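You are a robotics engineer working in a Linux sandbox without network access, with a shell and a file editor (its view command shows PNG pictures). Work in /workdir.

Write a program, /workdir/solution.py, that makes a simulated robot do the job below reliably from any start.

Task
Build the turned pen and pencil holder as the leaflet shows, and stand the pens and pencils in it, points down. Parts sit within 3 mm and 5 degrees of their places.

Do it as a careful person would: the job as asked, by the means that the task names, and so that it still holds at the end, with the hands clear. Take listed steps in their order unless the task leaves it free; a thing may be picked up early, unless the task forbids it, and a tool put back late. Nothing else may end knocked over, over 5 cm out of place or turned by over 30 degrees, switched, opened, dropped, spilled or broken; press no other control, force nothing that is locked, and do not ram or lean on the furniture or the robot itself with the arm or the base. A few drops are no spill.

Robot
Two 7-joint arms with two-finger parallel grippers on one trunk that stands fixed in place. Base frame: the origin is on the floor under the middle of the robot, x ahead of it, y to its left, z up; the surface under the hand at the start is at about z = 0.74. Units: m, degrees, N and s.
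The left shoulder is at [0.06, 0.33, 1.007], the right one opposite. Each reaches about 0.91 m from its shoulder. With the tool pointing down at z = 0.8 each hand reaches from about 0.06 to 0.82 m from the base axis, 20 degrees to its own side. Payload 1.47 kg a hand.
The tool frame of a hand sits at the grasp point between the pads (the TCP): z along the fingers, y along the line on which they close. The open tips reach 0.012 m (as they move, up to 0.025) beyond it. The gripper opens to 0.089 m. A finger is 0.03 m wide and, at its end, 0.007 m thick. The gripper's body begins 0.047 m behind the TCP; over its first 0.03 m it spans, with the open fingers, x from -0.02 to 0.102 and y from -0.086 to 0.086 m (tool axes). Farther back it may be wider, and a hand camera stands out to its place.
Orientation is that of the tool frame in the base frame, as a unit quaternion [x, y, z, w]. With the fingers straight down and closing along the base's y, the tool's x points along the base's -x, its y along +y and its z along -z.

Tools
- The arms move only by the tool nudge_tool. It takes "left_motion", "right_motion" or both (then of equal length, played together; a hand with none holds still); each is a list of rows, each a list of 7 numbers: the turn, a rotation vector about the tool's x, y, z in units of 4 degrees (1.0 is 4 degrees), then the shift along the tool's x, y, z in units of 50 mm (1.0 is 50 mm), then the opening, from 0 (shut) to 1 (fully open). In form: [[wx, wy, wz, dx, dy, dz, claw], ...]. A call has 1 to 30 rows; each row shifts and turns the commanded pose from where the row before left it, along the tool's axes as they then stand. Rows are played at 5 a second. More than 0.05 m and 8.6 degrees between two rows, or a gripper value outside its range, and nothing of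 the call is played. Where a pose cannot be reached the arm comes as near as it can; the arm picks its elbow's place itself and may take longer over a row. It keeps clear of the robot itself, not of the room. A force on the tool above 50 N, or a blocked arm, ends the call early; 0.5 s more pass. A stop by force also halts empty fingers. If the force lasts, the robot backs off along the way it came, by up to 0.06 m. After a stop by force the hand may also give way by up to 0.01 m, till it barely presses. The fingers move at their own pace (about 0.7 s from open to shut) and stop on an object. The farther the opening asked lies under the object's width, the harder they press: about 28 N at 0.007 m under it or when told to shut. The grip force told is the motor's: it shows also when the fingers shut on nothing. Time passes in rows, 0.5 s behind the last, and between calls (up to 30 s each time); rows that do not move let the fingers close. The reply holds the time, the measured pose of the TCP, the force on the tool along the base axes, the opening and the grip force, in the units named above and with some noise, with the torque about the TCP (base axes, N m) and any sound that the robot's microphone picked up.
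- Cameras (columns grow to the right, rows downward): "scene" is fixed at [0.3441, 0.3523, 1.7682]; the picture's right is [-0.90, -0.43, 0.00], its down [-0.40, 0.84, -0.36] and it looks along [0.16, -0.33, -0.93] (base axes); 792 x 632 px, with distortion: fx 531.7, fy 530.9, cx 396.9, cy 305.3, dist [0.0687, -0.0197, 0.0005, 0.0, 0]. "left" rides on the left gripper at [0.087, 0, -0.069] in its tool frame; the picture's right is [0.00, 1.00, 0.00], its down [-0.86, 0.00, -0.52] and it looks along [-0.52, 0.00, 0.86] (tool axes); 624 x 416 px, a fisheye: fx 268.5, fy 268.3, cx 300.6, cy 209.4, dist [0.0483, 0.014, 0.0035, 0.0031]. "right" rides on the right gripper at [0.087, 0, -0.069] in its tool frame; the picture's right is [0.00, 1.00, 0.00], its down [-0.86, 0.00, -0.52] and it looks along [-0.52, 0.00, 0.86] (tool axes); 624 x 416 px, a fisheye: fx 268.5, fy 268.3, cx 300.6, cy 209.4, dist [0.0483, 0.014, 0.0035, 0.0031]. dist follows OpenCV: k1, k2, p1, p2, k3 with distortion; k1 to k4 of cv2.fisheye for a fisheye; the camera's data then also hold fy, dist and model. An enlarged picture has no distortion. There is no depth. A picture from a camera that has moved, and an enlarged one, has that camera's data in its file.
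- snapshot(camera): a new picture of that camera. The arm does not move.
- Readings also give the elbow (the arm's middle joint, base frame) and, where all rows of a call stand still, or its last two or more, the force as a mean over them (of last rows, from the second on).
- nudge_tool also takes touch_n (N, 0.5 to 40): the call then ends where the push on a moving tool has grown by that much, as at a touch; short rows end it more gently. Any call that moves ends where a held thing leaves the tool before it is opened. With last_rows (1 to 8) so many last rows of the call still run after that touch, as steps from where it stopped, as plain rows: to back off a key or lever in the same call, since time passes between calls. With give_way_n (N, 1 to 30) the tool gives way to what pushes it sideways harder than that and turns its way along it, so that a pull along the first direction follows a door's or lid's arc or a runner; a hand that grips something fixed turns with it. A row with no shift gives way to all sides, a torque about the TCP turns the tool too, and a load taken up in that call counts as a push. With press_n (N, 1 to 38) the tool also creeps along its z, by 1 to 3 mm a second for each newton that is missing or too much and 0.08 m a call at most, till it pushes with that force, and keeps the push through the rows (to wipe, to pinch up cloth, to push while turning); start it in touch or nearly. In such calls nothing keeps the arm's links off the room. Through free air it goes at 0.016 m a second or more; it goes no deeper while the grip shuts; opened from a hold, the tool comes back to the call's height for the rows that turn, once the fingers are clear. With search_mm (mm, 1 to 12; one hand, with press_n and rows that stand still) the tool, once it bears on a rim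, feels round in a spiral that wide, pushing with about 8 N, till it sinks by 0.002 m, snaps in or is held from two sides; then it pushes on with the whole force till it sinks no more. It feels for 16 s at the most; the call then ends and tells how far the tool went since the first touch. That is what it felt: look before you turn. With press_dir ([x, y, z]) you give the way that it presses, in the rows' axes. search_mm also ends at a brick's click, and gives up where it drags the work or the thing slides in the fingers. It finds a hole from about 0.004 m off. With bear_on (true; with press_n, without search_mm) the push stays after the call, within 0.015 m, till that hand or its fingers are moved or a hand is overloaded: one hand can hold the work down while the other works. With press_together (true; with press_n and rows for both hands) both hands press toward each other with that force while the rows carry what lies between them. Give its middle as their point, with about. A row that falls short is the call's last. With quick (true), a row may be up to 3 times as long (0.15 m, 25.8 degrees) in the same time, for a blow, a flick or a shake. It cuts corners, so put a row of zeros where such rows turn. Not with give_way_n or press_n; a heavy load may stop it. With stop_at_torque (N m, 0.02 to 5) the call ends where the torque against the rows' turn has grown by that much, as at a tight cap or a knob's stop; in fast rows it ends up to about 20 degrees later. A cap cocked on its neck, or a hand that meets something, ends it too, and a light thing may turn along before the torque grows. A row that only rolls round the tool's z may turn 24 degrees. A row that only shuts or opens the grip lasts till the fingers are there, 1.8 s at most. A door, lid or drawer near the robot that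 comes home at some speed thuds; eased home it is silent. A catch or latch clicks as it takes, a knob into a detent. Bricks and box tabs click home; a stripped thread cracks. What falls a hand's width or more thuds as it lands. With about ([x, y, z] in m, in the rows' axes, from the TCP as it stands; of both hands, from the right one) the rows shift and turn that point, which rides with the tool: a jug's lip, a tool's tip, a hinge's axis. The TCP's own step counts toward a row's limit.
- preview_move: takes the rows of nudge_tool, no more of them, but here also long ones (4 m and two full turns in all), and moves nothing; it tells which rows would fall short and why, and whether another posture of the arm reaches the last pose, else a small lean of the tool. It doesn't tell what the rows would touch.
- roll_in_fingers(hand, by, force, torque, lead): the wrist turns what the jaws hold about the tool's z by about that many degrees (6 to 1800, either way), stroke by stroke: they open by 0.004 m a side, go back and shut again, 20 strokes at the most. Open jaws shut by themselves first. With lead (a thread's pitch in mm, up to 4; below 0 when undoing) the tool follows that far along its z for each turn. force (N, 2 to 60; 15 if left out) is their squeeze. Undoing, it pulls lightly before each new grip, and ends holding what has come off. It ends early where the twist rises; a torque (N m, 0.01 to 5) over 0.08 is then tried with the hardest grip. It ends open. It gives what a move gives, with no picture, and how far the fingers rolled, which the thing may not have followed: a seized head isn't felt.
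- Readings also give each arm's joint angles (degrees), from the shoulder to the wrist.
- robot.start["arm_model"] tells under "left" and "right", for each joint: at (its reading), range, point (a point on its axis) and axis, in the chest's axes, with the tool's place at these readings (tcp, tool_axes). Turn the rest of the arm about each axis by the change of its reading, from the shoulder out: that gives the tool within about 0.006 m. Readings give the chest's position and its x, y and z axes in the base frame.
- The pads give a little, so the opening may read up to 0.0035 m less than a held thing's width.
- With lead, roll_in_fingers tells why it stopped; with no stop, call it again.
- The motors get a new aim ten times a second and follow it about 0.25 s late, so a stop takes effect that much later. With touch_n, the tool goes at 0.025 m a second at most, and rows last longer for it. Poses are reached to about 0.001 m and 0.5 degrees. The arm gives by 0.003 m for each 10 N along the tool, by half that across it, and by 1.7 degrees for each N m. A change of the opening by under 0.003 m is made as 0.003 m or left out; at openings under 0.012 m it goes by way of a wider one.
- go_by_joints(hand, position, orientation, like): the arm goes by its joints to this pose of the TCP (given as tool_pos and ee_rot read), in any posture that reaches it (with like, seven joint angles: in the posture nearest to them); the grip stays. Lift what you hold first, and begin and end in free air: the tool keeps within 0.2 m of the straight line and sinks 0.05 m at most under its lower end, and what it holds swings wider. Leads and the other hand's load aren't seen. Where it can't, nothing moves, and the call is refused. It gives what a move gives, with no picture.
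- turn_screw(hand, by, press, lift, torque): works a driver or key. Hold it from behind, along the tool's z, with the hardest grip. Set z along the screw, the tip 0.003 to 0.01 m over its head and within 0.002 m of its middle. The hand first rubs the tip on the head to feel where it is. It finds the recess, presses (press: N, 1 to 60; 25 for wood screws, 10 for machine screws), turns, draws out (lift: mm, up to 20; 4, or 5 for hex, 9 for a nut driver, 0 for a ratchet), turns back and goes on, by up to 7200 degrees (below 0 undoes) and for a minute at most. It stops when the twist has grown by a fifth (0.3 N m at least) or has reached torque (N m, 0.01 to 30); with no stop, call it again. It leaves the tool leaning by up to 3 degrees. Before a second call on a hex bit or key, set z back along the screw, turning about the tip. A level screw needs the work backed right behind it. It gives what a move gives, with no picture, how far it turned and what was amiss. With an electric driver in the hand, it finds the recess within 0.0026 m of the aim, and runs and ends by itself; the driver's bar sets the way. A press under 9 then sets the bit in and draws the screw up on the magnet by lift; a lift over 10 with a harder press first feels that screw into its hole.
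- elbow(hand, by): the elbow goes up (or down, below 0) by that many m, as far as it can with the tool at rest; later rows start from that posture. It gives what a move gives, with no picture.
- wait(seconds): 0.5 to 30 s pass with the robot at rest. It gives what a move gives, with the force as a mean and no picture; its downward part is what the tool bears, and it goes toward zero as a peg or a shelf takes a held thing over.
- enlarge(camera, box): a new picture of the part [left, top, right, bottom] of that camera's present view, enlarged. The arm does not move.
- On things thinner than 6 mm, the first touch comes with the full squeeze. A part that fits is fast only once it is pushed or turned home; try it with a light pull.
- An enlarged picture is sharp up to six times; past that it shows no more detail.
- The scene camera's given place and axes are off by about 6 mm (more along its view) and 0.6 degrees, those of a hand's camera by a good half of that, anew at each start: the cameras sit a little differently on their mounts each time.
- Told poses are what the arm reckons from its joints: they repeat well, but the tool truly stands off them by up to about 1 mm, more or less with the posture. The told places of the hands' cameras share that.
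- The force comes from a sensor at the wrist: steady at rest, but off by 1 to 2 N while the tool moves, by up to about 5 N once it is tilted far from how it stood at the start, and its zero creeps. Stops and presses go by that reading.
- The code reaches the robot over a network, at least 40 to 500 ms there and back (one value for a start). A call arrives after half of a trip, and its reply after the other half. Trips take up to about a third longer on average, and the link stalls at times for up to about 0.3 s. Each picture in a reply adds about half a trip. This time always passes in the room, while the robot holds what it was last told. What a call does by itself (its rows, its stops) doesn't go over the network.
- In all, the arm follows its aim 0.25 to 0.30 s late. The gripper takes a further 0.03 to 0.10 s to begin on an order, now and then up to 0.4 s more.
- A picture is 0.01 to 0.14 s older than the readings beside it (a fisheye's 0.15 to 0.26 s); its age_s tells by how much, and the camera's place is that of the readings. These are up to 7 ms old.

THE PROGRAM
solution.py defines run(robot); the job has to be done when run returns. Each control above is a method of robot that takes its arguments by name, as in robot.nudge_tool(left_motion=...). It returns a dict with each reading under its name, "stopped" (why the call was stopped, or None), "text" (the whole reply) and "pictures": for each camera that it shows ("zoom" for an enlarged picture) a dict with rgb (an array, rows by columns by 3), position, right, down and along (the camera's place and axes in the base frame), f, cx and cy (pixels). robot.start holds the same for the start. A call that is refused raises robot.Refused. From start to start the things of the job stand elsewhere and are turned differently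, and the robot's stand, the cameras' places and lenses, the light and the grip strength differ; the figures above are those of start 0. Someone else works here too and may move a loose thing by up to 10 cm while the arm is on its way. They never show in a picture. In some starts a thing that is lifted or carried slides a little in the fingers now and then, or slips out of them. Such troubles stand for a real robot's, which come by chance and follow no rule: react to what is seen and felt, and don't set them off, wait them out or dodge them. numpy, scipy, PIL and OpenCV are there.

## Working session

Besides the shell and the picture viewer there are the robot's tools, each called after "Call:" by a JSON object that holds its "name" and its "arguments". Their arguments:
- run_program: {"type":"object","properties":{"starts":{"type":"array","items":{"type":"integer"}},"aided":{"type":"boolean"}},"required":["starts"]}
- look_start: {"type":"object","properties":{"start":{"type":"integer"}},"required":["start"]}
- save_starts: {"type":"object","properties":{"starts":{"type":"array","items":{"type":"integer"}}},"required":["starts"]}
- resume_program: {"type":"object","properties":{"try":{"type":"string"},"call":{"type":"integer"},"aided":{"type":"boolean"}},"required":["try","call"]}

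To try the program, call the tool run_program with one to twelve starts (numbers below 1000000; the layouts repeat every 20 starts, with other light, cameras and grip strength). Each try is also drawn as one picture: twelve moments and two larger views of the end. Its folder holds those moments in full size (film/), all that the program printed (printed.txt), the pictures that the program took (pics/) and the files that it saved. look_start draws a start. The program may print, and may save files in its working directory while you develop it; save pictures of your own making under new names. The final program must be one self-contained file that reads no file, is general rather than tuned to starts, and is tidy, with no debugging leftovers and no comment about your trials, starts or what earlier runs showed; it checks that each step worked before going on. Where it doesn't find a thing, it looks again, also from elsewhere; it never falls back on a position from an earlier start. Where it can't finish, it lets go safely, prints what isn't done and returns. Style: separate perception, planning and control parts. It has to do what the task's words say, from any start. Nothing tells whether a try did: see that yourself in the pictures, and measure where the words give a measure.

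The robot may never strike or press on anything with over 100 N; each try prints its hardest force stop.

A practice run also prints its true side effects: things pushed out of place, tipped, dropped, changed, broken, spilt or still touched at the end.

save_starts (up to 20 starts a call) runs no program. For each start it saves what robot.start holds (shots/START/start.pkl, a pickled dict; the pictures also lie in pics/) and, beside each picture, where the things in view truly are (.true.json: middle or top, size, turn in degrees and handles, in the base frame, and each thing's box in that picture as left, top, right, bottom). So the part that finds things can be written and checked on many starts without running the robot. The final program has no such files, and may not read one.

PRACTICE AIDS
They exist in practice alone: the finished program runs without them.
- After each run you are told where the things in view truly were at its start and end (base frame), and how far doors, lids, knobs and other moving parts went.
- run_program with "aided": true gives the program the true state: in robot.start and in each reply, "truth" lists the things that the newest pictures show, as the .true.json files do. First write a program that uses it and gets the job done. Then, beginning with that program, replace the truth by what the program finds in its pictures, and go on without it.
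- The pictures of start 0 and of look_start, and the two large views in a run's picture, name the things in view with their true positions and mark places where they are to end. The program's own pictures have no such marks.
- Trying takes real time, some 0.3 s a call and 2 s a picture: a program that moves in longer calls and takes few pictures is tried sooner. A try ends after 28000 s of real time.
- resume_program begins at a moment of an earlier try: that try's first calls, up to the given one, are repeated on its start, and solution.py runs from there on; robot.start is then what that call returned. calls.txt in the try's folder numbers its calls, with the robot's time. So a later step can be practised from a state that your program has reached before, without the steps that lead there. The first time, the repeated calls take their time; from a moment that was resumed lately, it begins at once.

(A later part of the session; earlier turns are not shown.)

Call:
{"name": "run_program", "arguments": {"starts": [0,2], "aided": true}}

```text
start 0: the program ran to its end; ended at 1277 s after 872 calls; force stops 0; side effects: none; picture: runs/015_start0/film.png
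truly, at the start (base frame, m): desk base middle [0.594, -0.001, 0.75], turned -93.0 degrees; cup foot middle [0.575, 0.192, 0.76], turned 80.0 degrees; walnut band middle [0.702, 0.379, 0.748], turned 139.0 degrees; tall maple ring middle [0.717, 0.221, 0.757], turned -96.0 degrees; red band middle [0.433, 0.389, 0.748], turned 44.0 degrees; grooved cup rim middle [0.406, 0.056, 0.751], turned 76.0 degrees; drilled top middle [0.504, -0.203, 0.76], turned -49.0 degrees; paper clip dish middle [0.733, -0.133, 0.752], turned -149.0 degrees; turned pen middle [0.623, -0.256, 0.819], turned 89.0 degrees; green pencil middle [0.661, -0.255, 0.826], turned 89.0 degrees; turned pen middle [0.702, -0.257, 0.819], turned 89.0 degrees; green pencil middle [0.742, -0.256, 0.826], turned 89.0 degrees; turned pen middle [0.782, -0.259, 0.819], turned 89.0 degrees; green pencil middle [0.821, -0.259, 0.826], turned 89.0 degrees; star knob middle [0.515, -0.465, 0.752], turned 90.0 degrees
truly, at the end (base frame, m): desk base middle [0.594, -0.001, 0.75], turned -93.0 degrees; cup foot middle [0.597, 0.037, 0.773], turned 67.0 degrees; walnut band middle [0.597, 0.037, 0.797], turned 107.0 degrees; tall maple ring middle [0.598, 0.036, 0.817], turned -119.0 degrees; red band middle [0.598, 0.036, 0.838], turned -1.0 degrees; grooved cup rim middle [0.599, 0.036, 0.852], turned 63.0 degrees; drilled top middle [0.599, 0.037, 0.869], turned 30.0 degrees; paper clip dish middle [0.592, -0.053, 0.767], turned -122.0 degrees; turned pen middle [0.581, 0.047, 0.842], turned 24.0 degrees; green pencil middle [0.667, -0.05, 0.759], turned 36.0 degrees; turned pen middle [0.599, 0.015, 0.842], turned 108.0 degrees; green pencil middle [0.599, 0.057, 0.85], turned 105.0 degrees; turned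 pen middle [0.617, 0.047, 0.842], turned 118.0 degrees; green pencil middle [0.617, 0.026, 0.85], turned 134.0 degrees; star knob middle [0.515, -0.465, 0.752], turned 90.0 degrees; steel collar middle [0.515, -0.555, 0.745], turned 90.0 degrees
Setback: the pen has slipped out of the fingers.
Setback: the pencil has slipped out of the fingers.
Setback: the pencil isn't where it was expected.
Setback: the other hand can't take the pencil.
Setback: the other hand can't take the pencil.
Setback: the pencil can't be reached.
Setback: the other hand can't take the pencil.
Setback: the pencil can't be reached.
Not done: pencil

start 2: the program ran to its end; ended at 966 s after 745 calls; force stops 0; side effects: none; picture: runs/015_start2/film.png
truly, at the start (base frame, m): desk base middle [0.548, 0.022, 0.75], turned -178.0 degrees; cup foot middle [0.804, 0.398, 0.76], turned -35.0 degrees; walnut band middle [0.73, 0.269, 0.748], turned -49.0 degrees; tall maple ring middle [0.602, 0.16, 0.757], turned 80.0 degrees; red band middle [0.444, 0.184, 0.748], turned -162.0 degrees; grooved cup rim middle [0.754, 0.078, 0.751], turned -65.0 degrees; drilled top middle [0.742, -0.101, 0.76], turned 43.0 degrees; paper clip dish middle [0.701, -0.298, 0.752], turned -172.0 degrees; turned pen middle [0.556, -0.208, 0.819], turned 91.0 degrees; green pencil middle [0.595, -0.206, 0.826], turned 91.0 degrees; turned pen middle [0.635, -0.206, 0.819], turned 91.0 degrees; green pencil middle [0.675, -0.203, 0.826], turned 91.0 degrees; turned pen middle [0.715, -0.204, 0.819], turned 91.0 degrees; green pencil middle [0.755, -0.203, 0.826], turned 91.0 degrees; steel collar middle [0.565, -0.505, 0.745], turned 90.0 degrees; star knob middle [0.565, -0.415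, 0.752], turned 90.0 degrees
truly, at the end (base frame, m): desk base middle [0.549, 0.022, 0.75], turned -178.0 degrees; cup foot middle [0.587, 0.023, 0.773], turned -73.0 degrees; walnut band middle [0.588, 0.024, 0.797], turned -68.0 degrees; tall maple ring middle [0.588, 0.023, 0.817], turned 71.0 degrees; red band middle [0.588, 0.022, 0.838], turned 178.0 degrees; grooved cup rim middle [0.588, 0.022, 0.852], turned -74.0 degrees; drilled top middle [0.588, 0.021, 0.869], turned 61.0 degrees; paper clip dish middle [0.497, 0.021, 0.767], turned -144.0 degrees; turned pen middle [0.334, 0.194, 0.745], turned -78.0 degrees; green pencil middle [0.595, -0.206, 0.826], turned 91.0 degrees; turned pen middle [0.566, 0.021, 0.842], turned 109.0 degrees; green pencil middle [0.675, -0.203, 0.826], turned 91.0 degrees; turned pen middle [0.597, 0.039, 0.842], turned 105.0 degrees; green pencil middle [0.755, -0.203, 0.826], turned 91.0 degrees; star knob middle [0.565, -0.415, 0.752], turned 90.0 degrees; steel collar middle [0.565, -0.505, 0.745], turned 90.0 degrees
Setback: the pen has slipped out of the fingers.
Setback: go_by_joints was refused: it found no way there; nothing moved.
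Setback: the fingers met something beside the pen.
Setback: go_by_joints was refused: it found no way there; nothing moved.
Setback: go_by_joints was refused: it found no way there; nothing moved.
Setback: go_by_joints was refused: it found no way there; nothing moved.
Setback: go_by_joints was refused: it found no way there; nothing moved.
Not done: pen pencil pencil pencil
```

```bash
cd /workdir && ls && wc -l src/*.py dev/*.py | tail -60
```

```text
dev
pics
runs
shots
solution.py
src
start0
    90 src/00_head.py
   305 src/10_models.py
   338 src/20_perception.py
   456 src/30_planning.py
   497 src/40_control.py
   331 dev/40_old.py
     6 dev/build.py
    72 dev/bundle.py
   147 dev/collect1.py
    57 dev/core0.py
    95 dev/core1.py
    22 dev/drop_pens.py
    16 dev/exp1.py
    33 dev/kin.py
    19 dev/lay.py
    65 dev/lib0.py
     7 dev/mos.py
     6 dev/prof0.py
    96 dev/rec.py
    21 dev/refit.py
    95 dev/shapes1.py
  1686 dev/sol.py
    18 dev/t1.py
    19 dev/t10.py
    35 dev/t11.py
    24 dev/t12.py
    18 dev/t13.py
    14 dev/t14.py
    33 dev/t15.py
    14 dev/t16.py
    30 dev/t17.py
    32 dev/t18.py
    23 dev/t19.py
    24 dev/t2.py
    11 dev/t20.py
    20 dev/t21.py
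    21 dev/t22.py
    15 dev/t23.py
    25 dev/t24.py
    19 dev/t3.py
    12 dev/t4.py
    10 dev/t5.py
     8 dev/t6.py
    15 dev/t7.py
    15 dev/t8.py
     8 dev/t9.py
    21 dev/util.py
  4944 total
```

```bash
cd /workdir && cat src/00_head.py src/10_models.py
```

```text
"""Builds the turned pen and pencil holder and stands the pens and pencils in it.

The file has four parts: models of the things and of the hand, perception, planning and control.
Lengths are in metres and angles in degrees; sizes written with MM are in millimetres.
"""
import itertools
from contextlib import contextmanager, suppress
from dataclasses import dataclass, replace

import cv2
import numpy as np
from scipy.spatial.transform import Rotation

MM = 0.001
X, Y, Z = np.eye(3)
HANDS = ("left", "right")


def other_hand(hand):
    return HANDS[hand == HANDS[0]]


def turn(axis, degrees):
    return Rotation.from_rotvec(np.radians(degrees) * np.asarray(axis, float)).as_matrix()


def unit(vectors):
    return vectors / (np.linalg.norm(vectors, axis=-1, keepdims=True) + 1e-12)


def heading(vector):
    return float(np.degrees(np.arctan2(vector[1], vector[0])))


def wrap(degrees, period=360.0):
    return (degrees + period / 2) % period - period / 2


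def level_distance(a, b):
    return float(np.hypot(a[0] - b[0], a[1] - b[1]))


class Pose:
    """A rigid transform: calling it carries points from its own frame into the outer one."""

    def __init__(self, p=(0, 0, 0), R=None):
        self.p = np.array(p, float)
        self.R = np.eye(3) if R is None else np.array(R, float)

    def __call__(self, points):
        return np.asarray(points) @ self.R.T + self.p

    def __matmul__(self, other):
        return Pose(self(other.p), self.R @ other.R)

    def inverse(self):
        return Pose(-self.R.T @ self.p, self.R.T)

    def shifted(self, shift):
        return Pose(self.p + shift, self.R)

    def toward(self, other, share):
        twist = Rotation.from_matrix(self.R.T @ other.R).as_rotvec()
        return Pose(self.p + share * (other.p - self.p), self.R @ Rotation.from_rotvec(share * twist).as_matrix())

    def angle_to(self, other):
        return float(np.degrees(Rotation.from_matrix(self.R.T @ other.R).magnitude()))

    def aimed(self, axis):
        """This pose, swung the shortest way so that its z lies along the axis."""
        swing = np.cross(self.R[:, 2], axis)
        return Pose(self.p, turn(unit(swing), np.degrees(np.arctan2(np.linalg.norm(swing), self.R[:, 2] @ axis))) @ self.R)

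    @property
    def yaw(self):
        return heading(self.R[:, 0])

    @property
    def lean(self):
        return float(np.degrees(np.arccos(np.clip(self.R[2, 2], -1, 1))))


def upright(position, yaw=0.0):
    return Pose(position, turn(Z, yaw))


def tipped(shape, middle, azimuth, lean):
    """The pose of a shape with its middle at this place, leaning so that its underside faces the azimuth."""
    rotation = turn(Z, azimuth) @ turn(Y, -lean)
    return Pose(middle - rotation @ shape.middle * MM, rotation)


# ======================================================================================================================
# Models. Every shape has its origin in the middle of its underside and z along its axis.
# ======================================================================================================================

TABLE = 0.74


def circle(radius, height, centre=(0, 0), count=None):
    """Points and tangents of a level circle."""
    angles = np.linspace(0, 2 * np.pi, count or int(12 + 1.6 * radius), endpoint=False) + radius + height
    outward = np.stack([np.cos(angles), np.sin(angles), 0 * angles], 1)
    return np.array([*centre, height]) + radius * outward, np.cross(Z, outward)


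def segment(start, end, count):
    """Points and tangents of a straight line, its ends left out."""
    points = np.linspace(start, end, count + 2)[1:-1]
    return points, np.tile(unit(np.subtract(end, start)), (count, 1))


def lattice(low, high, pitch):
    """Points that fill a box."""
    axes = [np.linspace(a, b, int(np.ceil((b - a) / pitch)) + 1) for a, b in zip(low, high)]
    return np.stack(np.meshgrid(*axes), -1).reshape(-1, len(axes))


class Shape:
    """A solid, described in millimetres by contains() and curves(), and bounded by a sphere."""
    middle, extent = np.zeros(3), 0.0

    def hides(self, pose, points, eye):
        """Which of the points lie behind this solid as seen from the eye."""
        local = pose.inverse()
        start = local(points) / MM
        way = unit(local(eye) / MM - start)
        nearest = ((self.middle - start) * way).sum(1)
        half_chord = np.sqrt(np.maximum(self.extent ** 2 - ((self.middle - start) ** 2).sum(1) + nearest ** 2, 0))
        enter, leave = np.maximum(nearest - half_chord, 0.6), nearest + half_chord
        hit = leave > enter
        along = enter[hit, None] + (leave - enter)[hit, None] * np.linspace(0, 1, 70) ** 1.4
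        hit[hit] = self.contains(start[hit, None] + along[..., None] * way[hit, None]).any(1)
        return hit

    def edges(self, pose, eye, blockers=()):
        """The points and tangents of the edges that can be seen from the eye."""
        points, tangents = map(np.concatenate, zip(*self.curves(pose.inverse()(eye) / MM)))
        points, tangents = pose(points * MM), tangents @ pose.R.T
        for shape, place in [(self, pose), *blockers]:
            seen = ~shape.hides(place, points, eye)
            points, tangents = points[seen], tangents[seen]
        return points, tangents


class Turned(Shape):
    """A solid of revolution. The profile lists (radius, height) and a third entry where a crease shows."""
    CELLS_PER_MM = 5

    def __init__(self, profile):
        self.profile = np.array([corner[:2] for corner in profile], float)
        self.creases = [corner[:2] for corner in profile if len(corner) > 2]
        self.radius, self.height = self.profile.max(0)
        self.middle, self.extent = Z * self.height / 2, np.hypot(self.radius, self.height / 2)
        self.section = np.zeros((int(self.height + 3) * self.CELLS_PER_MM, int(self.radius + 3) * self.CELLS_PER_MM), np.uint8)
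        cv2.fillPoly(self.section, [np.round((self.profile + [0, 1]) * self.CELLS_PER_MM).astype(np.int32)], 1)
        self.section = cv2.erode(self.section, np.ones((3, 3), np.uint8))

    def contains(self, points):
        cells = np.stack([points[..., 2] + 1, np.hypot(points[..., 0], points[..., 1])], -1) * self.CELLS_PER_MM
        cells = np.clip(cells + 0.5, 0, np.array(self.section.shape) - 1).astype(int)
        return self.section[cells[..., 0], cells[..., 1]] > 0

    def curves(self, eye):
        curves = [circle(*crease) for crease in self.creases]
        for low, high in zip(self.profile, self.profile[1:]):
            widening, rise = high - low
            if rise < 2.5:
                continue
            cosine = (low[0] + widening / rise * (eye[2] - low[1])) / max(np.hypot(eye[0], eye[1]), 1e-6)
            for side in (1, -1) if abs(cosine) < 0.95 else ():
                plane = np.array([turn(Z, heading(eye) + side * np.degrees(np.arccos(cosine))) @ X, Z])
                curves.append(segment(low @ plane, high @ plane, int(rise / 3) + 1))
        return curves

    def depth(self, pose):
        """How far the solid reaches below its origin at this pose."""
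        return (self.profile @ [np.sin(np.radians(pose.lean)), -pose.R[2, 2]]).max() * MM

    def spheres(self):
        """Points with radii (in the fourth column) that stand for the solid when clearance is reckoned."""
        if self.radius < 10:
            return np.array([[0, 0, z, self.radius] for z in np.linspace(0, self.height - self.radius / 2, 28)])
        rings = [circle(self.radius, z, count=36)[0] for z in np.linspace(5, self.height, int(self.height / 9) + 1)]
        return np.pad(np.concatenate(rings), ((0, 0), (0, 1)))


class DrilledTop(Turned):
    """The top with its knob and six holes; a big hole lies on its x axis."""
    FACE, CHAMFER, BIG, SMALL, PITCH_RADIUS = 22.0, 1.2, 6.05, 4.45, 21.2

    def __init__(self):
        super().__init__([(0, 0), (30.5, 0, 1), (30.5, 14), (38.45, 14, 1), (38.45, 16.8, 1), (35.2, 21.2), (30, 22),
                          (6.2, 22, 1), (7.5, 26.4), (7.5, 35.5, 1), (5, 39, 1), (0, 39)])
        self.holes = [((turn(Z, 60 * k) @ X)[:2] * self.PITCH_RADIUS, self.SMALL if k % 2 else self.BIG) for k in range(6)]

    def contains(self, points):
        solid = super().contains(points)
        flare = np.clip(points[..., 2] - self.FACE + self.CHAMFER, 0, self.CHAMFER) + 0.3
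        for centre, radius in self.holes:
            solid &= np.linalg.norm(points[..., :2] - centre, axis=-1) > radius + flare
        return solid

    def curves(self, eye):
        mouth = [(self.CHAMFER, self.FACE), (0, self.FACE - self.CHAMFER), (0, 0)]
        return super().curves(eye) + [circle(r + wider, z, centre) for centre, r in self.holes for wider, z in mouth]

    def spheres(self):
        disc = np.concatenate([circle(r, z, count=int(r))[0] for r, z in [(38.5, 14), (38.5, 18), (33, 22), (14, 22)]])
        return np.concatenate([np.pad(disc, ((0, 0), (0, 1))), [[0, 0, z, 7.5] for z in (26, 29, 32.5)]])


class DeskBase(Shape):
    """The rounded board; its x axis runs from the big recess to the small one."""
    HALF, CORNER, CHAMFER, FLOOR = np.array([95.0, 55.0]), 45.4, 3.0, 13.0
    BIG, SMALL = (-38.0, 25.45), (52.0, 17.4)
    radius, height, middle, extent = 95.0, 20.0, Z * 10, 98.0

    def contains(self, points):
        beyond = np.linalg.norm(np.maximum(np.abs(points[..., :2]) - self.HALF + self.CORNER, 0), axis=-1)
        z = points[..., 2]
        solid = (z < self.height - 0.2) & (beyond < self.CORNER - 0.3 - np.maximum(z - self.height + self.CHAMFER, 0))
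        for x, radius in (self.BIG, self.SMALL):
            wall = radius + 0.3 + np.maximum(z - self.height + 1.55, 0)
            solid &= (z < self.FLOOR - 0.3) | (np.hypot(points[..., 0] - x, points[..., 1]) > wall)
        return solid

    def contour(self, inset, height):
        long, short = self.HALF - self.CORNER
        angles = np.radians(np.r_[0, np.linspace(0, 90, 14), [90] * 9])
        outward = np.stack([np.cos(angles), np.sin(angles), 0 * angles], 1)
        spine = np.stack([np.r_[[long] * 15, np.linspace(0.9, 0.05, 9) * long], np.r_[short / 3, [short] * 23], 0 * angles], 1)
        quarters = [np.array([sx, sy, 1]) for sx in (1, -1) for sy in (1, -1)]
        points = np.concatenate([(spine + outward * (self.CORNER - inset) + Z * height) * q for q in quarters])
        return points, np.concatenate([np.cross(Z, outward * q) for q in quarters])

    def curves(self, eye):
        mouth = [(1.55, self.height), (0, self.height - 1.6), (0, self.FLOOR)]
        recesses = [circle(r + wider, z, (x, 0)) for x, r in (self.BIG, self.SMALL) for wider, z in mouth]
        return recesses + [self.contour(self.CHAMFER, self.height), self.contour(0, self.height - self.CHAMFER)]

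    def spheres(self):
        points = np.concatenate([self.contour(inset, self.height)[0][::step] for inset, step in [(0, 1), (20, 3), (40, 6)]])
        return np.pad(points, ((0, 0), (0, 1)))


class Rack(Shape):
    """The block in which the pens and pencils stand in a row along its x axis."""
    HALF, FLOOR = np.array([125.0, 28.0, 25.0]), 6.0
    radius, height, middle, extent = 128.0, 50.0, Z * 25, 131.0

    def contains(self, points):
        return (np.abs(points - self.middle) < self.HALF - 0.3).all(-1)

    def curves(self, eye):
        corners = np.array([(1, 1, 0), (-1, 1, 0), (-1, -1, 0), (1, -1, 0), (1, 1, 0)]) * self.HALF
        return [segment(a + Z * z, b + Z * z, int(np.linalg.norm(a - b) / 6))
                for a, b in zip(corners, corners[1:]) for z in (0, self.height)]

    def spheres(self):
        return np.pad(lattice(self.middle - self.HALF * [1, 1, 0], self.middle + self.HALF, 14), ((0, 0), (0, 1)))


class Leaflet(Shape):
    """A sheet that leans back on its stand; its lower edge runs along y."""
    HALF_WIDTH, SLOPE = 210.0, np.tan(np.radians(27))
    radius, height, middle, extent = 210.0, 265.0, np.zeros(3), 0.0

    def contains(self, points):
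        return np.zeros(points.shape[:-1], bool)

    def at(self, y, z):
        return np.stack(np.broadcast_arrays(z * self.SLOPE, y, z), -1)

    def curves(self, eye):
        half = self.HALF_WIDTH
        return [segment(self.at(-half, 1), self.at(half, 1), 60),
                *(segment(self.at(y, 0), self.at(y, 150), 25) for y in (half, -half))]

    def spheres(self):
        sheet = self.at(*lattice((-self.HALF_WIDTH, 0), (self.HALF_WIDTH, self.height), 18).T)
        return np.pad(np.concatenate([sheet, sheet[::3] + X * 60]), ((0, 0), (0, 1)), constant_values=4)


class Gripper(Shape):
    """The hand at one opening, as boxes in the tool frame."""
    FULL_OPENING, HALF_PAD, BERTH = 89.0, 16.0, 12.0
    middle, extent = np.array([0.0, 0.0, -20.0]), 85.0

    def __init__(self, opening):
        self.half, self.tip = opening / 2, self.tip_at(opening)
        half, tip = self.half, self.tip
        knuckle_y, knuckle_z = (np.interp(opening, [0, 27, 53, 89], v) for v in ([53, 66, 77, 88], [-40, -47, -55, -72]))
        finger = [(16, half, half + 7, tip - 40, tip), (8, half + 7, half + 14, tip - 45, tip - 10),
                  (12, half + 4, half + 22, tip - 56, tip - 39), (12, 0, half + 38, tip - 72, tip - 58),
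                  (12, 0, knuckle_y, -110, knuckle_z)]
        boxes = [((-x, side * y0, z0), (x, side * y1, z1)) for x, y0, y1, z0, z1 in finger for side in (1, -1)]
        boxes += [((-26, -54, -75), (26, 54, -47)), ((-38, -54, -155), (38, 54, -75)), ((-38, -38, -280), (38, 38, -155)),
                  ((-58, -25, -120), (-30, 25, -82)), ((75, -15, -102), (112, 15, -64)), ((36, -15, -135), (100, 15, -95))]
        boxes = np.array(boxes, float)
        self.centres, self.halves = boxes.mean(1), np.abs(boxes[:, 1] - boxes[:, 0]) / 2
        signs = np.array(list(itertools.product((1, -1), repeat=3)))
        self.corners = self.centres[:, None] + self.halves[:, None] * signs

    @staticmethod
    def tip_at(opening):
        """How far the finger tips reach beyond the TCP; they swing on links 55 mm long."""
        return np.sqrt(55 ** 2 - (opening / 2 - 9) ** 2) - 30.04

    def distance(self, points):
        outside = np.abs(points[..., None, :] - self.centres) - self.halves
        return (np.linalg.norm(np.maximum(outside, 0), axis=-1) + np.minimum(outside.max(-1), 0)).min(-1)

    def contains(self, points):
        return (np.abs(points[..., None, :] - self.centres[:6]) < self.halves[:6]).all(-1).any(-1)

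    def spheres(self):
        points = np.concatenate([lattice(centre - half, centre + half, 20) for centre, half in zip(self.centres, self.halves)])
        return np.pad(points, ((0, 0), (0, 1)), constant_values=self.BERTH)

    def silhouette(self):
        """The fingers' outline as the hand camera sees it: points, tangents and the side on which it is bright."""
        lines = [((15.41, 2, -1.55), (15.41, 7, -1.55), 6, 1), ((15.79, 7.04, -0.5), (16.02, 7.09, -12), 10, 1),
                 ((14, 0.1, -1.09), (-12, 0.1, -1.09), 14, -1), ((-14.45, 0.08, -4), (-14.45, 0.08, -33), 16, -1),
                 ((7.84, 14.05, -12), (7.96, 14.07, -33), 14, 1), ((6.84, 9.5, -10.05), (6.77, 13, -10.12), 5, 1)]
        root, pieces = np.array([0, self.half, self.tip]), []
        for (start, end, count, bright), side in itertools.product(lines, (1, -1)):
            points, tangents = segment((root + start) * [1, side, 1], (root + end) * [1, side, 1], count)
            pieces.append((points * MM, tangents, np.full(count, bright * side)))
        return tuple(map(np.concatenate, zip(*pieces)))


@dataclass(frozen=True)
class Material:
    """A colour relative to the table's: its hue, its least saturation and the range of its brightness."""
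    hue: float
    hue_width: float
    saturation: float
    brightness: tuple
    blur: float = 0.2   # of the ends of that range


MAPLE = Material(-65, 13, 0.12, (-0.7, 1.0))
WALNUT = Material(-33, 14, 0.08, (-1.4, -0.2))
CHERRY = Material(-36, 10, 0.24, (-0.9, 0.3))
PADAUK = Material(-8, 12, 0.25, (-1.2, 0.3))
PURPLE = Material(40, 25, 0.25, (-1.4, 0.2))
GREEN = Material(-140, 28, 0.25, (-1.4, 0.2))
PAPER = Material(0, np.inf, -0.2, (0.1, 2.0), 1.0)


@dataclass(frozen=True, eq=False)
class Kind:
    """A sort of part, and how it is held (millimetres)."""
    name: str
    shape: Shape
    material: Material
    shoulder: float = 0.0      # height of the face that comes to rest on the part below
    width: float = 0.0         # across the place where it is gripped when it stands
    grip_height: float = 0.0   # of the pads' lowest corner, then
    girth: float = 0.0         # height of the place where it is gripped when it has fallen over
    period: float = 0.0        # it looks the same after this turn about its axis; 0 if after any

    @property
    def slender(self):
        return self.shape.radius < 10


def rebate(height):
    return [(40, height - 0.5, 1), (39.4, height), (36.6, height, 1), (35.35, height - 1.15, 1),
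            (35.35, height - 5.4, 1), (31, height - 5.4, 1)]


SPIGOT = [(31, 0, 1), (34.7, 0, 1), (34.7, 5), (39.4, 5), (40, 5.6, 1)]
BASE = Kind("desk base", DeskBase(), WALNUT, period=360)
FOOT = Kind("cup foot", Turned([(0, 0), (25, 0, 1), (25, 7), (35.8, 7), (38.3, 8.8, 1), (39.5, 15), (38, 21), (40, 27),
                                *rebate(41), (30.9, 19.9, 1), (29.2, 17), (0, 17)]), MAPLE, 7, 80, 25, 30)
WALNUT_BAND = Kind("walnut band", Turned(SPIGOT + rebate(16)), WALNUT, 5, 80, 5.5, 10)
TALL_RING = Kind("tall maple ring", Turned(SPIGOT + rebate(35)), MAPLE, 5, 80, 18, 20)
RED_BAND = Kind("red band", Turned(SPIGOT + rebate(16)), PADAUK, 5, 80, 5.5, 10)
RIM = Kind("grooved cup rim", Turned(SPIGOT + [(40, 22.5, 1), (39.4, 23), (32.5, 23, 1), (31, 21.65, 1)]), MAPLE, 5, 80, 7, 14)
TOP = Kind("drilled top", DrilledTop(), WALNUT, 13.5, 15, 23.5, 15, period=120)
DISH = Kind("paper clip dish", Turned([(0, 0), (17, 0, 1), (17, 5), (22, 5), (28, 9.3, 1), (28, 24, 1), (27, 25, 1),
                                       (24.45, 25, 1), (23.5, 15, 1), (0, 10)]), CHERRY, 5, 56, 9.5, 16)
PEN = Kind("pen", Turned([(0, 0), (0.5, 0), (3.9, 16, 1), (5, 30, 1), (5.3, 45), (5.3, 74.5, 1), (5.3, 79, 1), (5.3, 125),
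                          (4.8, 140, 1), (4.4, 143, 1), (2.1, 145, 1), (0, 145)]), PURPLE, 0, 10.7, 122, 132)
PENCIL = Kind("pencil", Turned([(0, 0), (0.3, 0), (3.88, 20, 1), (3.88, 148, 1), (3.88, 158.2, 1), (3.03, 160, 1), (0, 160)]),
              GREEN, 0, 7.5, 139, 144)
STACK = (FOOT, WALNUT_BAND, TALL_RING, RED_BAND, RIM, TOP)
STEPS = (*STACK, DISH, PEN, PEN, PEN, PENCIL, PENCIL, PENCIL)

HOLDER_DEPTH = sum(k.shape.height - k.shoulder for k in STACK[:-1]) + FOOT.shoulder + DrilledTop.FACE - TOP.shoulder - 17
RACK = Kind("rack", Rack(), MAPLE, period=180)
LEAFLET = Kind("leaflet", Leaflet(), PAPER, period=360)
HAND = Kind("other hand", Gripper(20), None)
```

```bash
cd /workdir && cat src/20_perception.py
```

```text
# ======================================================================================================================
# Perception
# ======================================================================================================================

def sample(image, pixels):
    """The image's values at these places, interpolated."""
    flat = np.asarray(pixels, np.float32).reshape(-1, 2)
    padded = np.pad(flat, ((0, -len(flat) % 256 + 256), (0, 0))).reshape(-1, 256, 2)
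    values = cv2.remap(image, padded, None, cv2.INTER_LINEAR, borderMode=cv2.BORDER_REPLICATE)
    return values.reshape(-1, *image.shape[2:])[:len(flat)].reshape(pixels.shape[:-1] + image.shape[2:])


def camera_pose(picture):
    axes = np.array([picture["right"], picture["down"], picture["along"]], float).T
    return Pose(picture["position"], Rotation.from_matrix(axes).as_matrix())


class Lens:
    """A hand camera's fisheye, or the plain perspective of an enlarged picture."""

    def __init__(self, picture):
        self.focal = np.array([picture["f"], picture.get("fy", picture["f"])], float)
        self.centre = np.array([picture["cx"], picture["cy"]], float)
        self.size = np.array(np.shape(picture["rgb"])[1::-1])
        self.fisheye = [*picture["dist"][::-1], 1] if picture.get("model") == "fisheye" else None

    def project(self, points):
        across, depth = points[..., :2], points[..., 2:]
        if self.fisheye is None:
            return across / np.maximum(depth, MM) * self.focal + self.centre
        angle = np.arctan2(np.linalg.norm(across, axis=-1, keepdims=True), depth)
        return unit(across) * angle * np.polyval(self.fisheye, angle ** 2) * self.focal + self.centre


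class View:
    """A picture, the camera's pose, and the solids known to stand in the way."""

    def __init__(self, picture, pose, blockers=()):
        self.lens, self.pose, self.blockers = Lens(picture), pose, list(blockers)
        self.rgb = cv2.GaussianBlur(np.asarray(picture["rgb"], np.float32), (0, 0), 0.7)

    def change_frame(self, frame):
        """From now on the view takes and gives places in this frame."""
        self.pose = frame.inverse() @ self.pose
        self.blockers = [(shape, frame.inverse() @ pose) for shape, pose in self.blockers]

    def project(self, points):
        return self.lens.project(self.pose.inverse()(points))

    def shows(self, pixels):
        return ((pixels > 4) & (pixels < self.lens.size - 5)).all(-1)

    def pixels_per_mm(self, point):
        return self.lens.focal[0] * MM / np.linalg.norm(point - self.pose.p)


# ---- Fitting a model's edges to the edges in pictures ----------------------------------------------------------------

@dataclass
class Fit:
    pose: Pose
    quality: float   # share of the model's edges that the pictures bear out, weighted by contrast
    count: int       # of the edge points in view


def edge_candidates(view, points, tangents, bright_side, pivot, reach):
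    """For each model point, the strongest edges across it within reach (mm).

    Returns how the point moves across its edge with the six motions of the model (mm per m or radian),
    the edges' offsets (mm), their weights and the size of a pixel (mm)."""
    pixels = view.project(points)
    shown = view.shows(pixels)
    points, tangents, bright_side, pixels = points[shown], tangents[shown], bright_side[shown], pixels[shown]
    scale = view.pixels_per_mm(points.mean(0) if len(points) else pivot)
    along = unit(view.project(points + 1e-4 * tangents) - pixels)
    across = np.stack([along[:, 1], -along[:, 0]], 1)
    steps = np.arange(-1, 2) if not len(points) else np.arange(-int(reach * scale) - 6, int(reach * scale) + 7)
    strip = pixels[:, None, None] + steps[:, None, None] * across[:, None, None] + np.linspace(-3, 3, 5)[:, None] * along[:, None, None]
    colours = sample(view.rgb, strip).mean(2)
    change = colours[:, 2:] - colours[:, :-2]
    slope = np.linalg.norm(change, axis=2)
    before, at, after = slope[:, :-2], slope[:, 1:-1], slope[:, 2:]
    wanted = (at >= before) & (at > after) & (change[:, 1:-1].sum(2) * bright_side[:, None] >= 0)
    contrast = np.where(wanted, at / (np.linalg.norm(colours[:, 2:-2], axis=2) + 30), 0)
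    offsets = steps[2:-2] + np.clip((before - after) / np.minimum(2 * (before - 2 * at + after), -1e-6), -1, 1)
    best = np.argsort(-contrast, 1)[:, :8]
    contrast, offsets = np.take_along_axis(contrast, best, 1), np.take_along_axis(offsets, best, 1)
    shift = np.stack([((view.project(points + 1e-4 * axis) - pixels) * across).sum(1) / 1e-4 for axis in (X, Y, Z)], 1)
    motion = np.hstack([shift, np.cross(points - pivot, shift)])
    return motion / scale, offsets / scale, contrast / (contrast + 0.06), np.full(len(points), 1 / scale)


def best_motion(motion, offsets, weights, pixel, spread, reach):
    """The motion within the spread that lays most model points on edges: a random search that narrows down."""
    rng = np.random.default_rng(0)
    trials = rng.uniform(-1, 1, (2500, 6)) * spread
    trials[0] = 0
    bins = np.linspace(-reach, reach, 241)
    for share in (0.12, 0.06, 0.03, 0.015):
        width = np.maximum(0.8 * share * reach, np.maximum(0.25, 0.7 * pixel))[:, None, None]
        support = (weights[:, :, None] * np.exp(-0.5 * ((bins - offsets[:, :, None]) / width) ** 2)).max(1)
        index = np.clip((trials @ motion.T + reach) / (bins[1] - bins[0]) + 0.5, 0, len(bins) - 1).astype(int)
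        leaders = trials[np.argsort(-support[np.arange(len(motion)), index].mean(1))[:25]]
        trials = np.concatenate([leaders, np.repeat(leaders, 30, 0) + rng.normal(size=(750, 6)) * spread * share])
    return leaders[0]


def align(views, edges, pose, shift, twist=(0, 0, 0), pivot=(0, 0, 0), search=True):
    """Moves a model by about shift (mm) and twist (degrees, about the pivot) until its edges lie on those in the views.

    edges(view, pose) gives the model's points, tangents and bright sides (0 where unknown)."""
    spread = np.r_[np.broadcast_to(shift, 3) * MM, np.radians(np.broadcast_to(twist, 3))]
    travelled, fit = np.zeros(6), Fit(pose, 0.0, 0)

    def candidates(reach):
        found = [edge_candidates(view, *edges(view, pose), pose(pivot), reach) for view in views]
        found = [f for f in found if len(f[0])]
        return [np.concatenate(column) for column in zip(*found)] if sum(len(f[0]) for f in found) >= 15 else None

    def moved(step):
        about, rotation = pose(pivot), Rotation.from_rotvec(step[3:]).as_matrix()
        return Pose(rotation @ (pose.p - about) + about + step[:3], rotation @ pose.R)

    for share in (1, 0.35) if search else ():
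        reach = share * (1.3 * spread[:3].max() / MM + 60 * spread[3:].max()) + 1
        found = candidates(reach)
        if found is None:
            return fit
        step = best_motion(*found, share * spread, reach)
        pose, travelled = moved(step), travelled + step
    for tolerance in (0.4, 0.25, 0.25):
        found = candidates(1.0)
        if found is None:
            return fit
        motion, offsets, weights, pixel = found
        width, step, scaled = np.maximum(tolerance, 0.7 * pixel), np.zeros(6), motion * spread
        for _ in range(6):
            errors = offsets - (motion @ step)[:, None]
            support = weights * np.exp(-0.5 * (errors / width[:, None]) ** 2)
            error, support = errors[np.arange(len(errors)), support.argmax(1)], support.max(1)
            weight = support / (2 * width) ** 2
            pull = scaled.T @ (weight * error) - (travelled + step) / np.maximum(spread, 1e-12)
            step += spread * np.linalg.solve((scaled.T * weight) @ scaled + np.eye(6), pull)
        pose, travelled = moved(step), travelled + step
    return Fit(pose, float(support.mean()), len(support))


def locate(views, shape, pose, shift, twist=(0, 0, 0), pivot=None, search=True):
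    """Fits a shape that is thought to be near this pose."""
    def edges(view, place):
        points, tangents = shape.edges(place, view.pose.p, view.blockers)
        return points, tangents, np.zeros(len(points))

    return align(views, edges, pose, shift, twist, shape.middle * MM if pivot is None else pivot, search)


def refine(views, kind, pose, shift):
    """Fits a part that is thought to be within shift mm of this pose. It counts as tilted only if that fits better."""
    swivel = 6 if kind.period or pose.lean > 10 else 0
    slack = 1.5 if kind.slender or pose.lean > 0.5 else 0
    fit = locate(views, kind.shape, pose, (shift, shift, 3), (slack, slack, swivel))
    askew = locate(views, kind.shape, pose, (shift, shift, 8), (7, 7, swivel))
    fit = askew if askew.quality > fit.quality + 0.03 else fit
    return fit if kind.period else replace(fit, pose=Pose(fit.pose.p, pose.R).aimed(fit.pose.R[:, 2]))


def calibrate_mount(mount, shots):
    """The camera's true pose in the tool frame, from pictures of the fingers given as (picture, opening)."""
    outlines = {View(picture, mount): Gripper(opening).silhouette() for picture, opening in shots}

    def edges(view, pose):
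        points, tangents, bright_side = outlines[view]
        return pose(points), tangents @ pose.R.T, bright_side

    fit = align(outlines, edges, Pose(), 12, pivot=mount.p)
    fit = align(outlines, edges, fit.pose, 3, 0.3, pivot=mount.p, search=False)
    return Fit(fit.pose.inverse() @ mount, fit.quality, fit.count)


# ---- Finding things on the table by their colours --------------------------------------------------------------------

def likeness(material, rgb, table_colour):
    """From 0 to 1, how well each colour suits the material. A negative saturation is an upper limit."""
    level = np.log(rgb + 8) - np.log(np.float32(table_colour) + 8)
    red, blue, brightness = level[..., 0] - level[..., 1], level[..., 2] - level[..., 1], level.mean(-1)
    hue = np.exp(-0.5 * (wrap(np.degrees(np.arctan2(blue, red)) - material.hue) / material.hue_width) ** 2)
    saturation = np.clip(0.5 + 1.5 * (np.hypot(red, blue) - abs(material.saturation)) / material.saturation, 0, 1)
    darkest, brightest = material.brightness
    return hue * saturation * np.clip(0.5 + np.minimum(brightness - darkest, brightest - brightness) / material.blur, 0, 1)


class TableMap:
    """Wide views laid over each other in level planes, in which each material's places can be searched."""
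    CELL, ORIGIN, CELLS = 2.5, np.array([0.18, -0.68]), (340, 560)

    def __init__(self, views):
        self.views = views
        self.grid = np.stack(np.meshgrid(*map(np.arange, self.CELLS), indexing="ij"), -1) * self.CELL * MM + self.ORIGIN
        self.masks = [self.free_pixels(view) for view in views]
        self.table_colours = [self.table_colour(view, mask) for view, mask in zip(views, self.masks)]
        self.planes, self.images = {}, {}

    @staticmethod
    def free_pixels(view):
        """1 where the view shows the room, 0 on the own hand and outside the lens's circle."""
        mask = np.zeros(view.rgb.shape[:2], np.float32)
        cv2.circle(mask, np.round(view.lens.centre).astype(int), int(1.15 * view.lens.focal[0]), 1, -1)
        gripper, tool = view.blockers[0]
        for corners in gripper.corners[:11]:
            cv2.fillConvexPoly(mask, cv2.convexHull(view.project(tool(corners * MM)).astype(np.int32)), 0)
        return cv2.erode(mask, np.ones((7, 7), np.uint8), borderValue=0)

    @staticmethod
    def table_colour(view, mask):
        points = np.pad(lattice((0.35, -0.35), (0.8, 0.45), 0.01), ((0, 0), (0, 1)), constant_values=TABLE)
        pixels = view.project(points)
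        free = sample(mask, pixels) > 0.5
        return np.median(sample(view.rgb, pixels[free]) if free.sum() > 50 else view.rgb[mask > 0], 0)

    def layer(self, material, height):
        """How much the plane at this height (mm) over the table looks like the material."""
        if height not in self.planes:
            points = np.dstack([self.grid, np.full(self.CELLS, TABLE + height * MM)])
            self.planes[height] = []
            for view, mask in zip(self.views, self.masks):
                pixels = view.project(points).astype(np.float32)
                steepness = np.maximum(unit(view.pose.p - points)[..., 2], 0).astype(np.float32)
                self.planes[height].append((pixels, sample(mask, pixels) * steepness ** 2))
        if material not in self.images:
            self.images[material] = [likeness(material, v.rgb, c) for v, c in zip(self.views, self.table_colours)]
        total = sum(sample(image, pixels) * weight for image, (pixels, weight) in zip(self.images[material], self.planes[height]))
        return total / (sum(weight for _, weight in self.planes[height]) + 0.05)

    def search(self, pattern, yaws=(0,), count=1, apart=30, near=None):
        """The best places, as (score, pose), for a pattern of (material, height, points, weight).

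        They lie at least apart mm from each other and, if near is given as (point, mm), that close to the point."""
        layers = [self.layer(material, height) for material, height, _, _ in pattern]
        best, best_yaw = np.full(self.CELLS, -np.inf, np.float32), np.zeros(self.CELLS)
        for yaw in yaws:
            score = 0
            for layer, (_, _, points, weight) in zip(layers, pattern):
                cells = np.round(points[:, :2] @ turn(Z, yaw)[:2, :2].T / self.CELL).astype(int)
                half = np.abs(cells).max()
                kernel = np.zeros((2 * half + 1,) * 2, np.float32)
                np.add.at(kernel, tuple((cells + half).T), weight / len(cells))
                score = score + cv2.filter2D(layer, -1, kernel, borderType=cv2.BORDER_CONSTANT)
            best_yaw[score > best] = yaw
            best = np.maximum(best, score)
        if near is not None:
            best[np.linalg.norm(self.grid - near[0][:2], axis=-1) > near[1] * MM] = -np.inf
        places = []
        for _ in range(count):
            cell = np.unravel_index(best.argmax(), self.CELLS)
            places.append((float(best[cell]), upright([*self.grid[cell], TABLE], best_yaw[cell])))
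            best[np.linalg.norm(self.grid - self.grid[cell], axis=-1) < apart * MM] = -np.inf
        return places

    def search_rod(self, kind, others):
        """The best place, as (score, pose), for a pen in any attitude, apart from the other pens at these poses."""
        shape, rng, images = kind.shape, np.random.default_rng(0), []
        self.layer(kind.material, 5)
        for view, mask, image in zip(self.views, self.masks, self.images[kind.material]):
            mask = mask.copy()
            for pose in others:
                line = view.project(pose(np.linspace(0, shape.height, 6)[:, None] * Z * MM)).astype(np.int32)
                cv2.polylines(mask, [line], False, 0, int(18 * view.pixels_per_mm(pose.p)))
            images.append(np.dstack([image * mask, mask]))

        def colour(points):
            total = sum(sample(image, view.project(points)) for view, image in zip(self.views, images))
            return total[..., 0] / (total[..., 1] + 0.5)

        def scores(rods):
            middles, axes = rods[:, None, :3], unit(rods[:, None, 3:])
            shaft = middles + axes * np.linspace(-0.4, 0.4, 12)[:, None] * shape.height * MM
            aside = 0.016 * unit(np.cross(axes, Z))
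            floating = middles[:, 0, 2] - np.abs(axes[:, 0, 2]) * shape.height / 2 * MM - TABLE - shape.radius * MM
            return (colour(shaft) - (colour(shaft + aside) + colour(shaft - aside)) / 2).mean(1) - np.maximum(2 * floating, -30 * floating)

        cells = np.concatenate([np.dstack([self.grid, np.full(self.CELLS, TABLE + z * MM)]).reshape(-1, 3) for z in (5, 25, 60)])
        marked = colour(cells)
        seeds = cells[rng.choice(len(cells), 8000, p=(marked + 1e-3).astype(float) ** 3 / ((marked + 1e-3).astype(float) ** 3).sum())]
        axes = unit(rng.normal(size=seeds.shape) * (1, 1, 0) + Z * rng.normal(size=(len(seeds), 1)) * (seeds[:, 2:] - TABLE) * 20)
        rods = np.c_[seeds + axes * rng.uniform(-0.05, 0.05, (len(seeds), 1)), axes]
        for step in (0.008, 0.005, 0.003, 0.002, 0.001):
            leaders = rods[np.argsort(-scores(rods))[:40]]
            rods = np.concatenate([leaders, np.repeat(leaders, 40, 0) + rng.normal(size=(1600, 6)) * step * np.repeat((1, 12), 3)])
        axis = unit(leaders[0, 3:])
        return float(scores(leaders[:1])[0]), tipped(shape, leaders[0, :3], heading(-axis), np.degrees(np.arccos(axis[2])))


def annulus(inner, outer):
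    points = lattice((-outer, -outer), (outer, outer), 1.25)
    radius = np.linalg.norm(points, axis=1)
    return points[(radius >= inner) & (radius <= outer)]


def standing_pattern(kind):
    """Where a thing that stands upright shows its material, and where it doesn't."""
    shape, material, height = kind.shape, kind.material, kind.shape.height
    if kind is LEAFLET:
        across = np.linspace(-1, 1, 170) * shape.HALF_WIDTH
        sides = [(material, z, shape.at(np.array([-1, 1]) * (shape.HALF_WIDTH + out), z), weight)
                 for z in (35, 65) for out, weight in [(-7, 0.5), (10, -0.5)]]
        return [(material, 0, shape.at(across, 0) + X * back, weight) for back, weight in [(5, 1.5), (-9, -1.5)]] + sides
    if kind is RACK:
        around = lattice((-140, -42), (140, 42), 2.5)
        inside, outside = (np.abs(around) < shape.HALF[:2] - 3).all(1), (np.abs(around) > shape.HALF[:2] + 5).any(1)
        return [(material, 50, around[inside], 1), (material, 50, around[outside], -0.8)]
    if kind is BASE:
        return [(material, 16, shape.contour(inset, 0)[0], weight) for inset, weight in [(5, 0.6), (25, 0.4), (-8, -0.8)]]
    if kind is TOP:
        return [(material, 16, annulus(28, 37), 0.7), (MAPLE, 35, annulus(0, 5), 0.3), (material, 16, annulus(44, 50), -0.7)]
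    if kind is DISH:
        return [(material, 23, annulus(0, 27), 1), (material, 23, annulus(33, 39), -1)]
    if kind.slender:
        shaft = [(material, z, points, weight) for z in (65, 95, 120, 140)
                 for points, weight in [(annulus(0, 2), 0.25), (annulus(12, 16), -0.25)]]
        return shaft + [(RACK.material, 50, annulus(10, 20), 0.25)]
    return [(material, height, annulus(33, 39), 1), (material, height, annulus(45, 51), -0.7),
            (material, 16, annulus(0, 12), 0.15 if kind is FOOT else -0.3)]


def recognise(views, kind, pose):
    """Fits a part that stands on the table at about this pose, turned in any way its pattern leaves open."""
    yaws = {BASE: (0, 180), TOP: range(0, 120, 15)}.get(kind, (0,))
    fits = [locate(views, kind.shape, pose @ upright((0, 0, 0), yaw), (8, 8, 1.5), (0, 0, 9 if kind.period else 0)) for yaw in yaws]
    return max(fits, key=lambda fit: fit.quality)


def recognise_rod(views, kind, pose):
    """Fits a fallen pen, with its point at either end."""
    flipped = tipped(kind.shape, pose(kind.shape.middle * MM), heading(pose.R[:, 2]), 180 - pose.lean)
    starts = [start @ Pose(Z * along * MM) for start in (pose, flipped) for along in (-16, -8, 0, 8)]
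    return max((refine(views, kind, start, 7) for start in starts), key=lambda fit: fit.quality)
```

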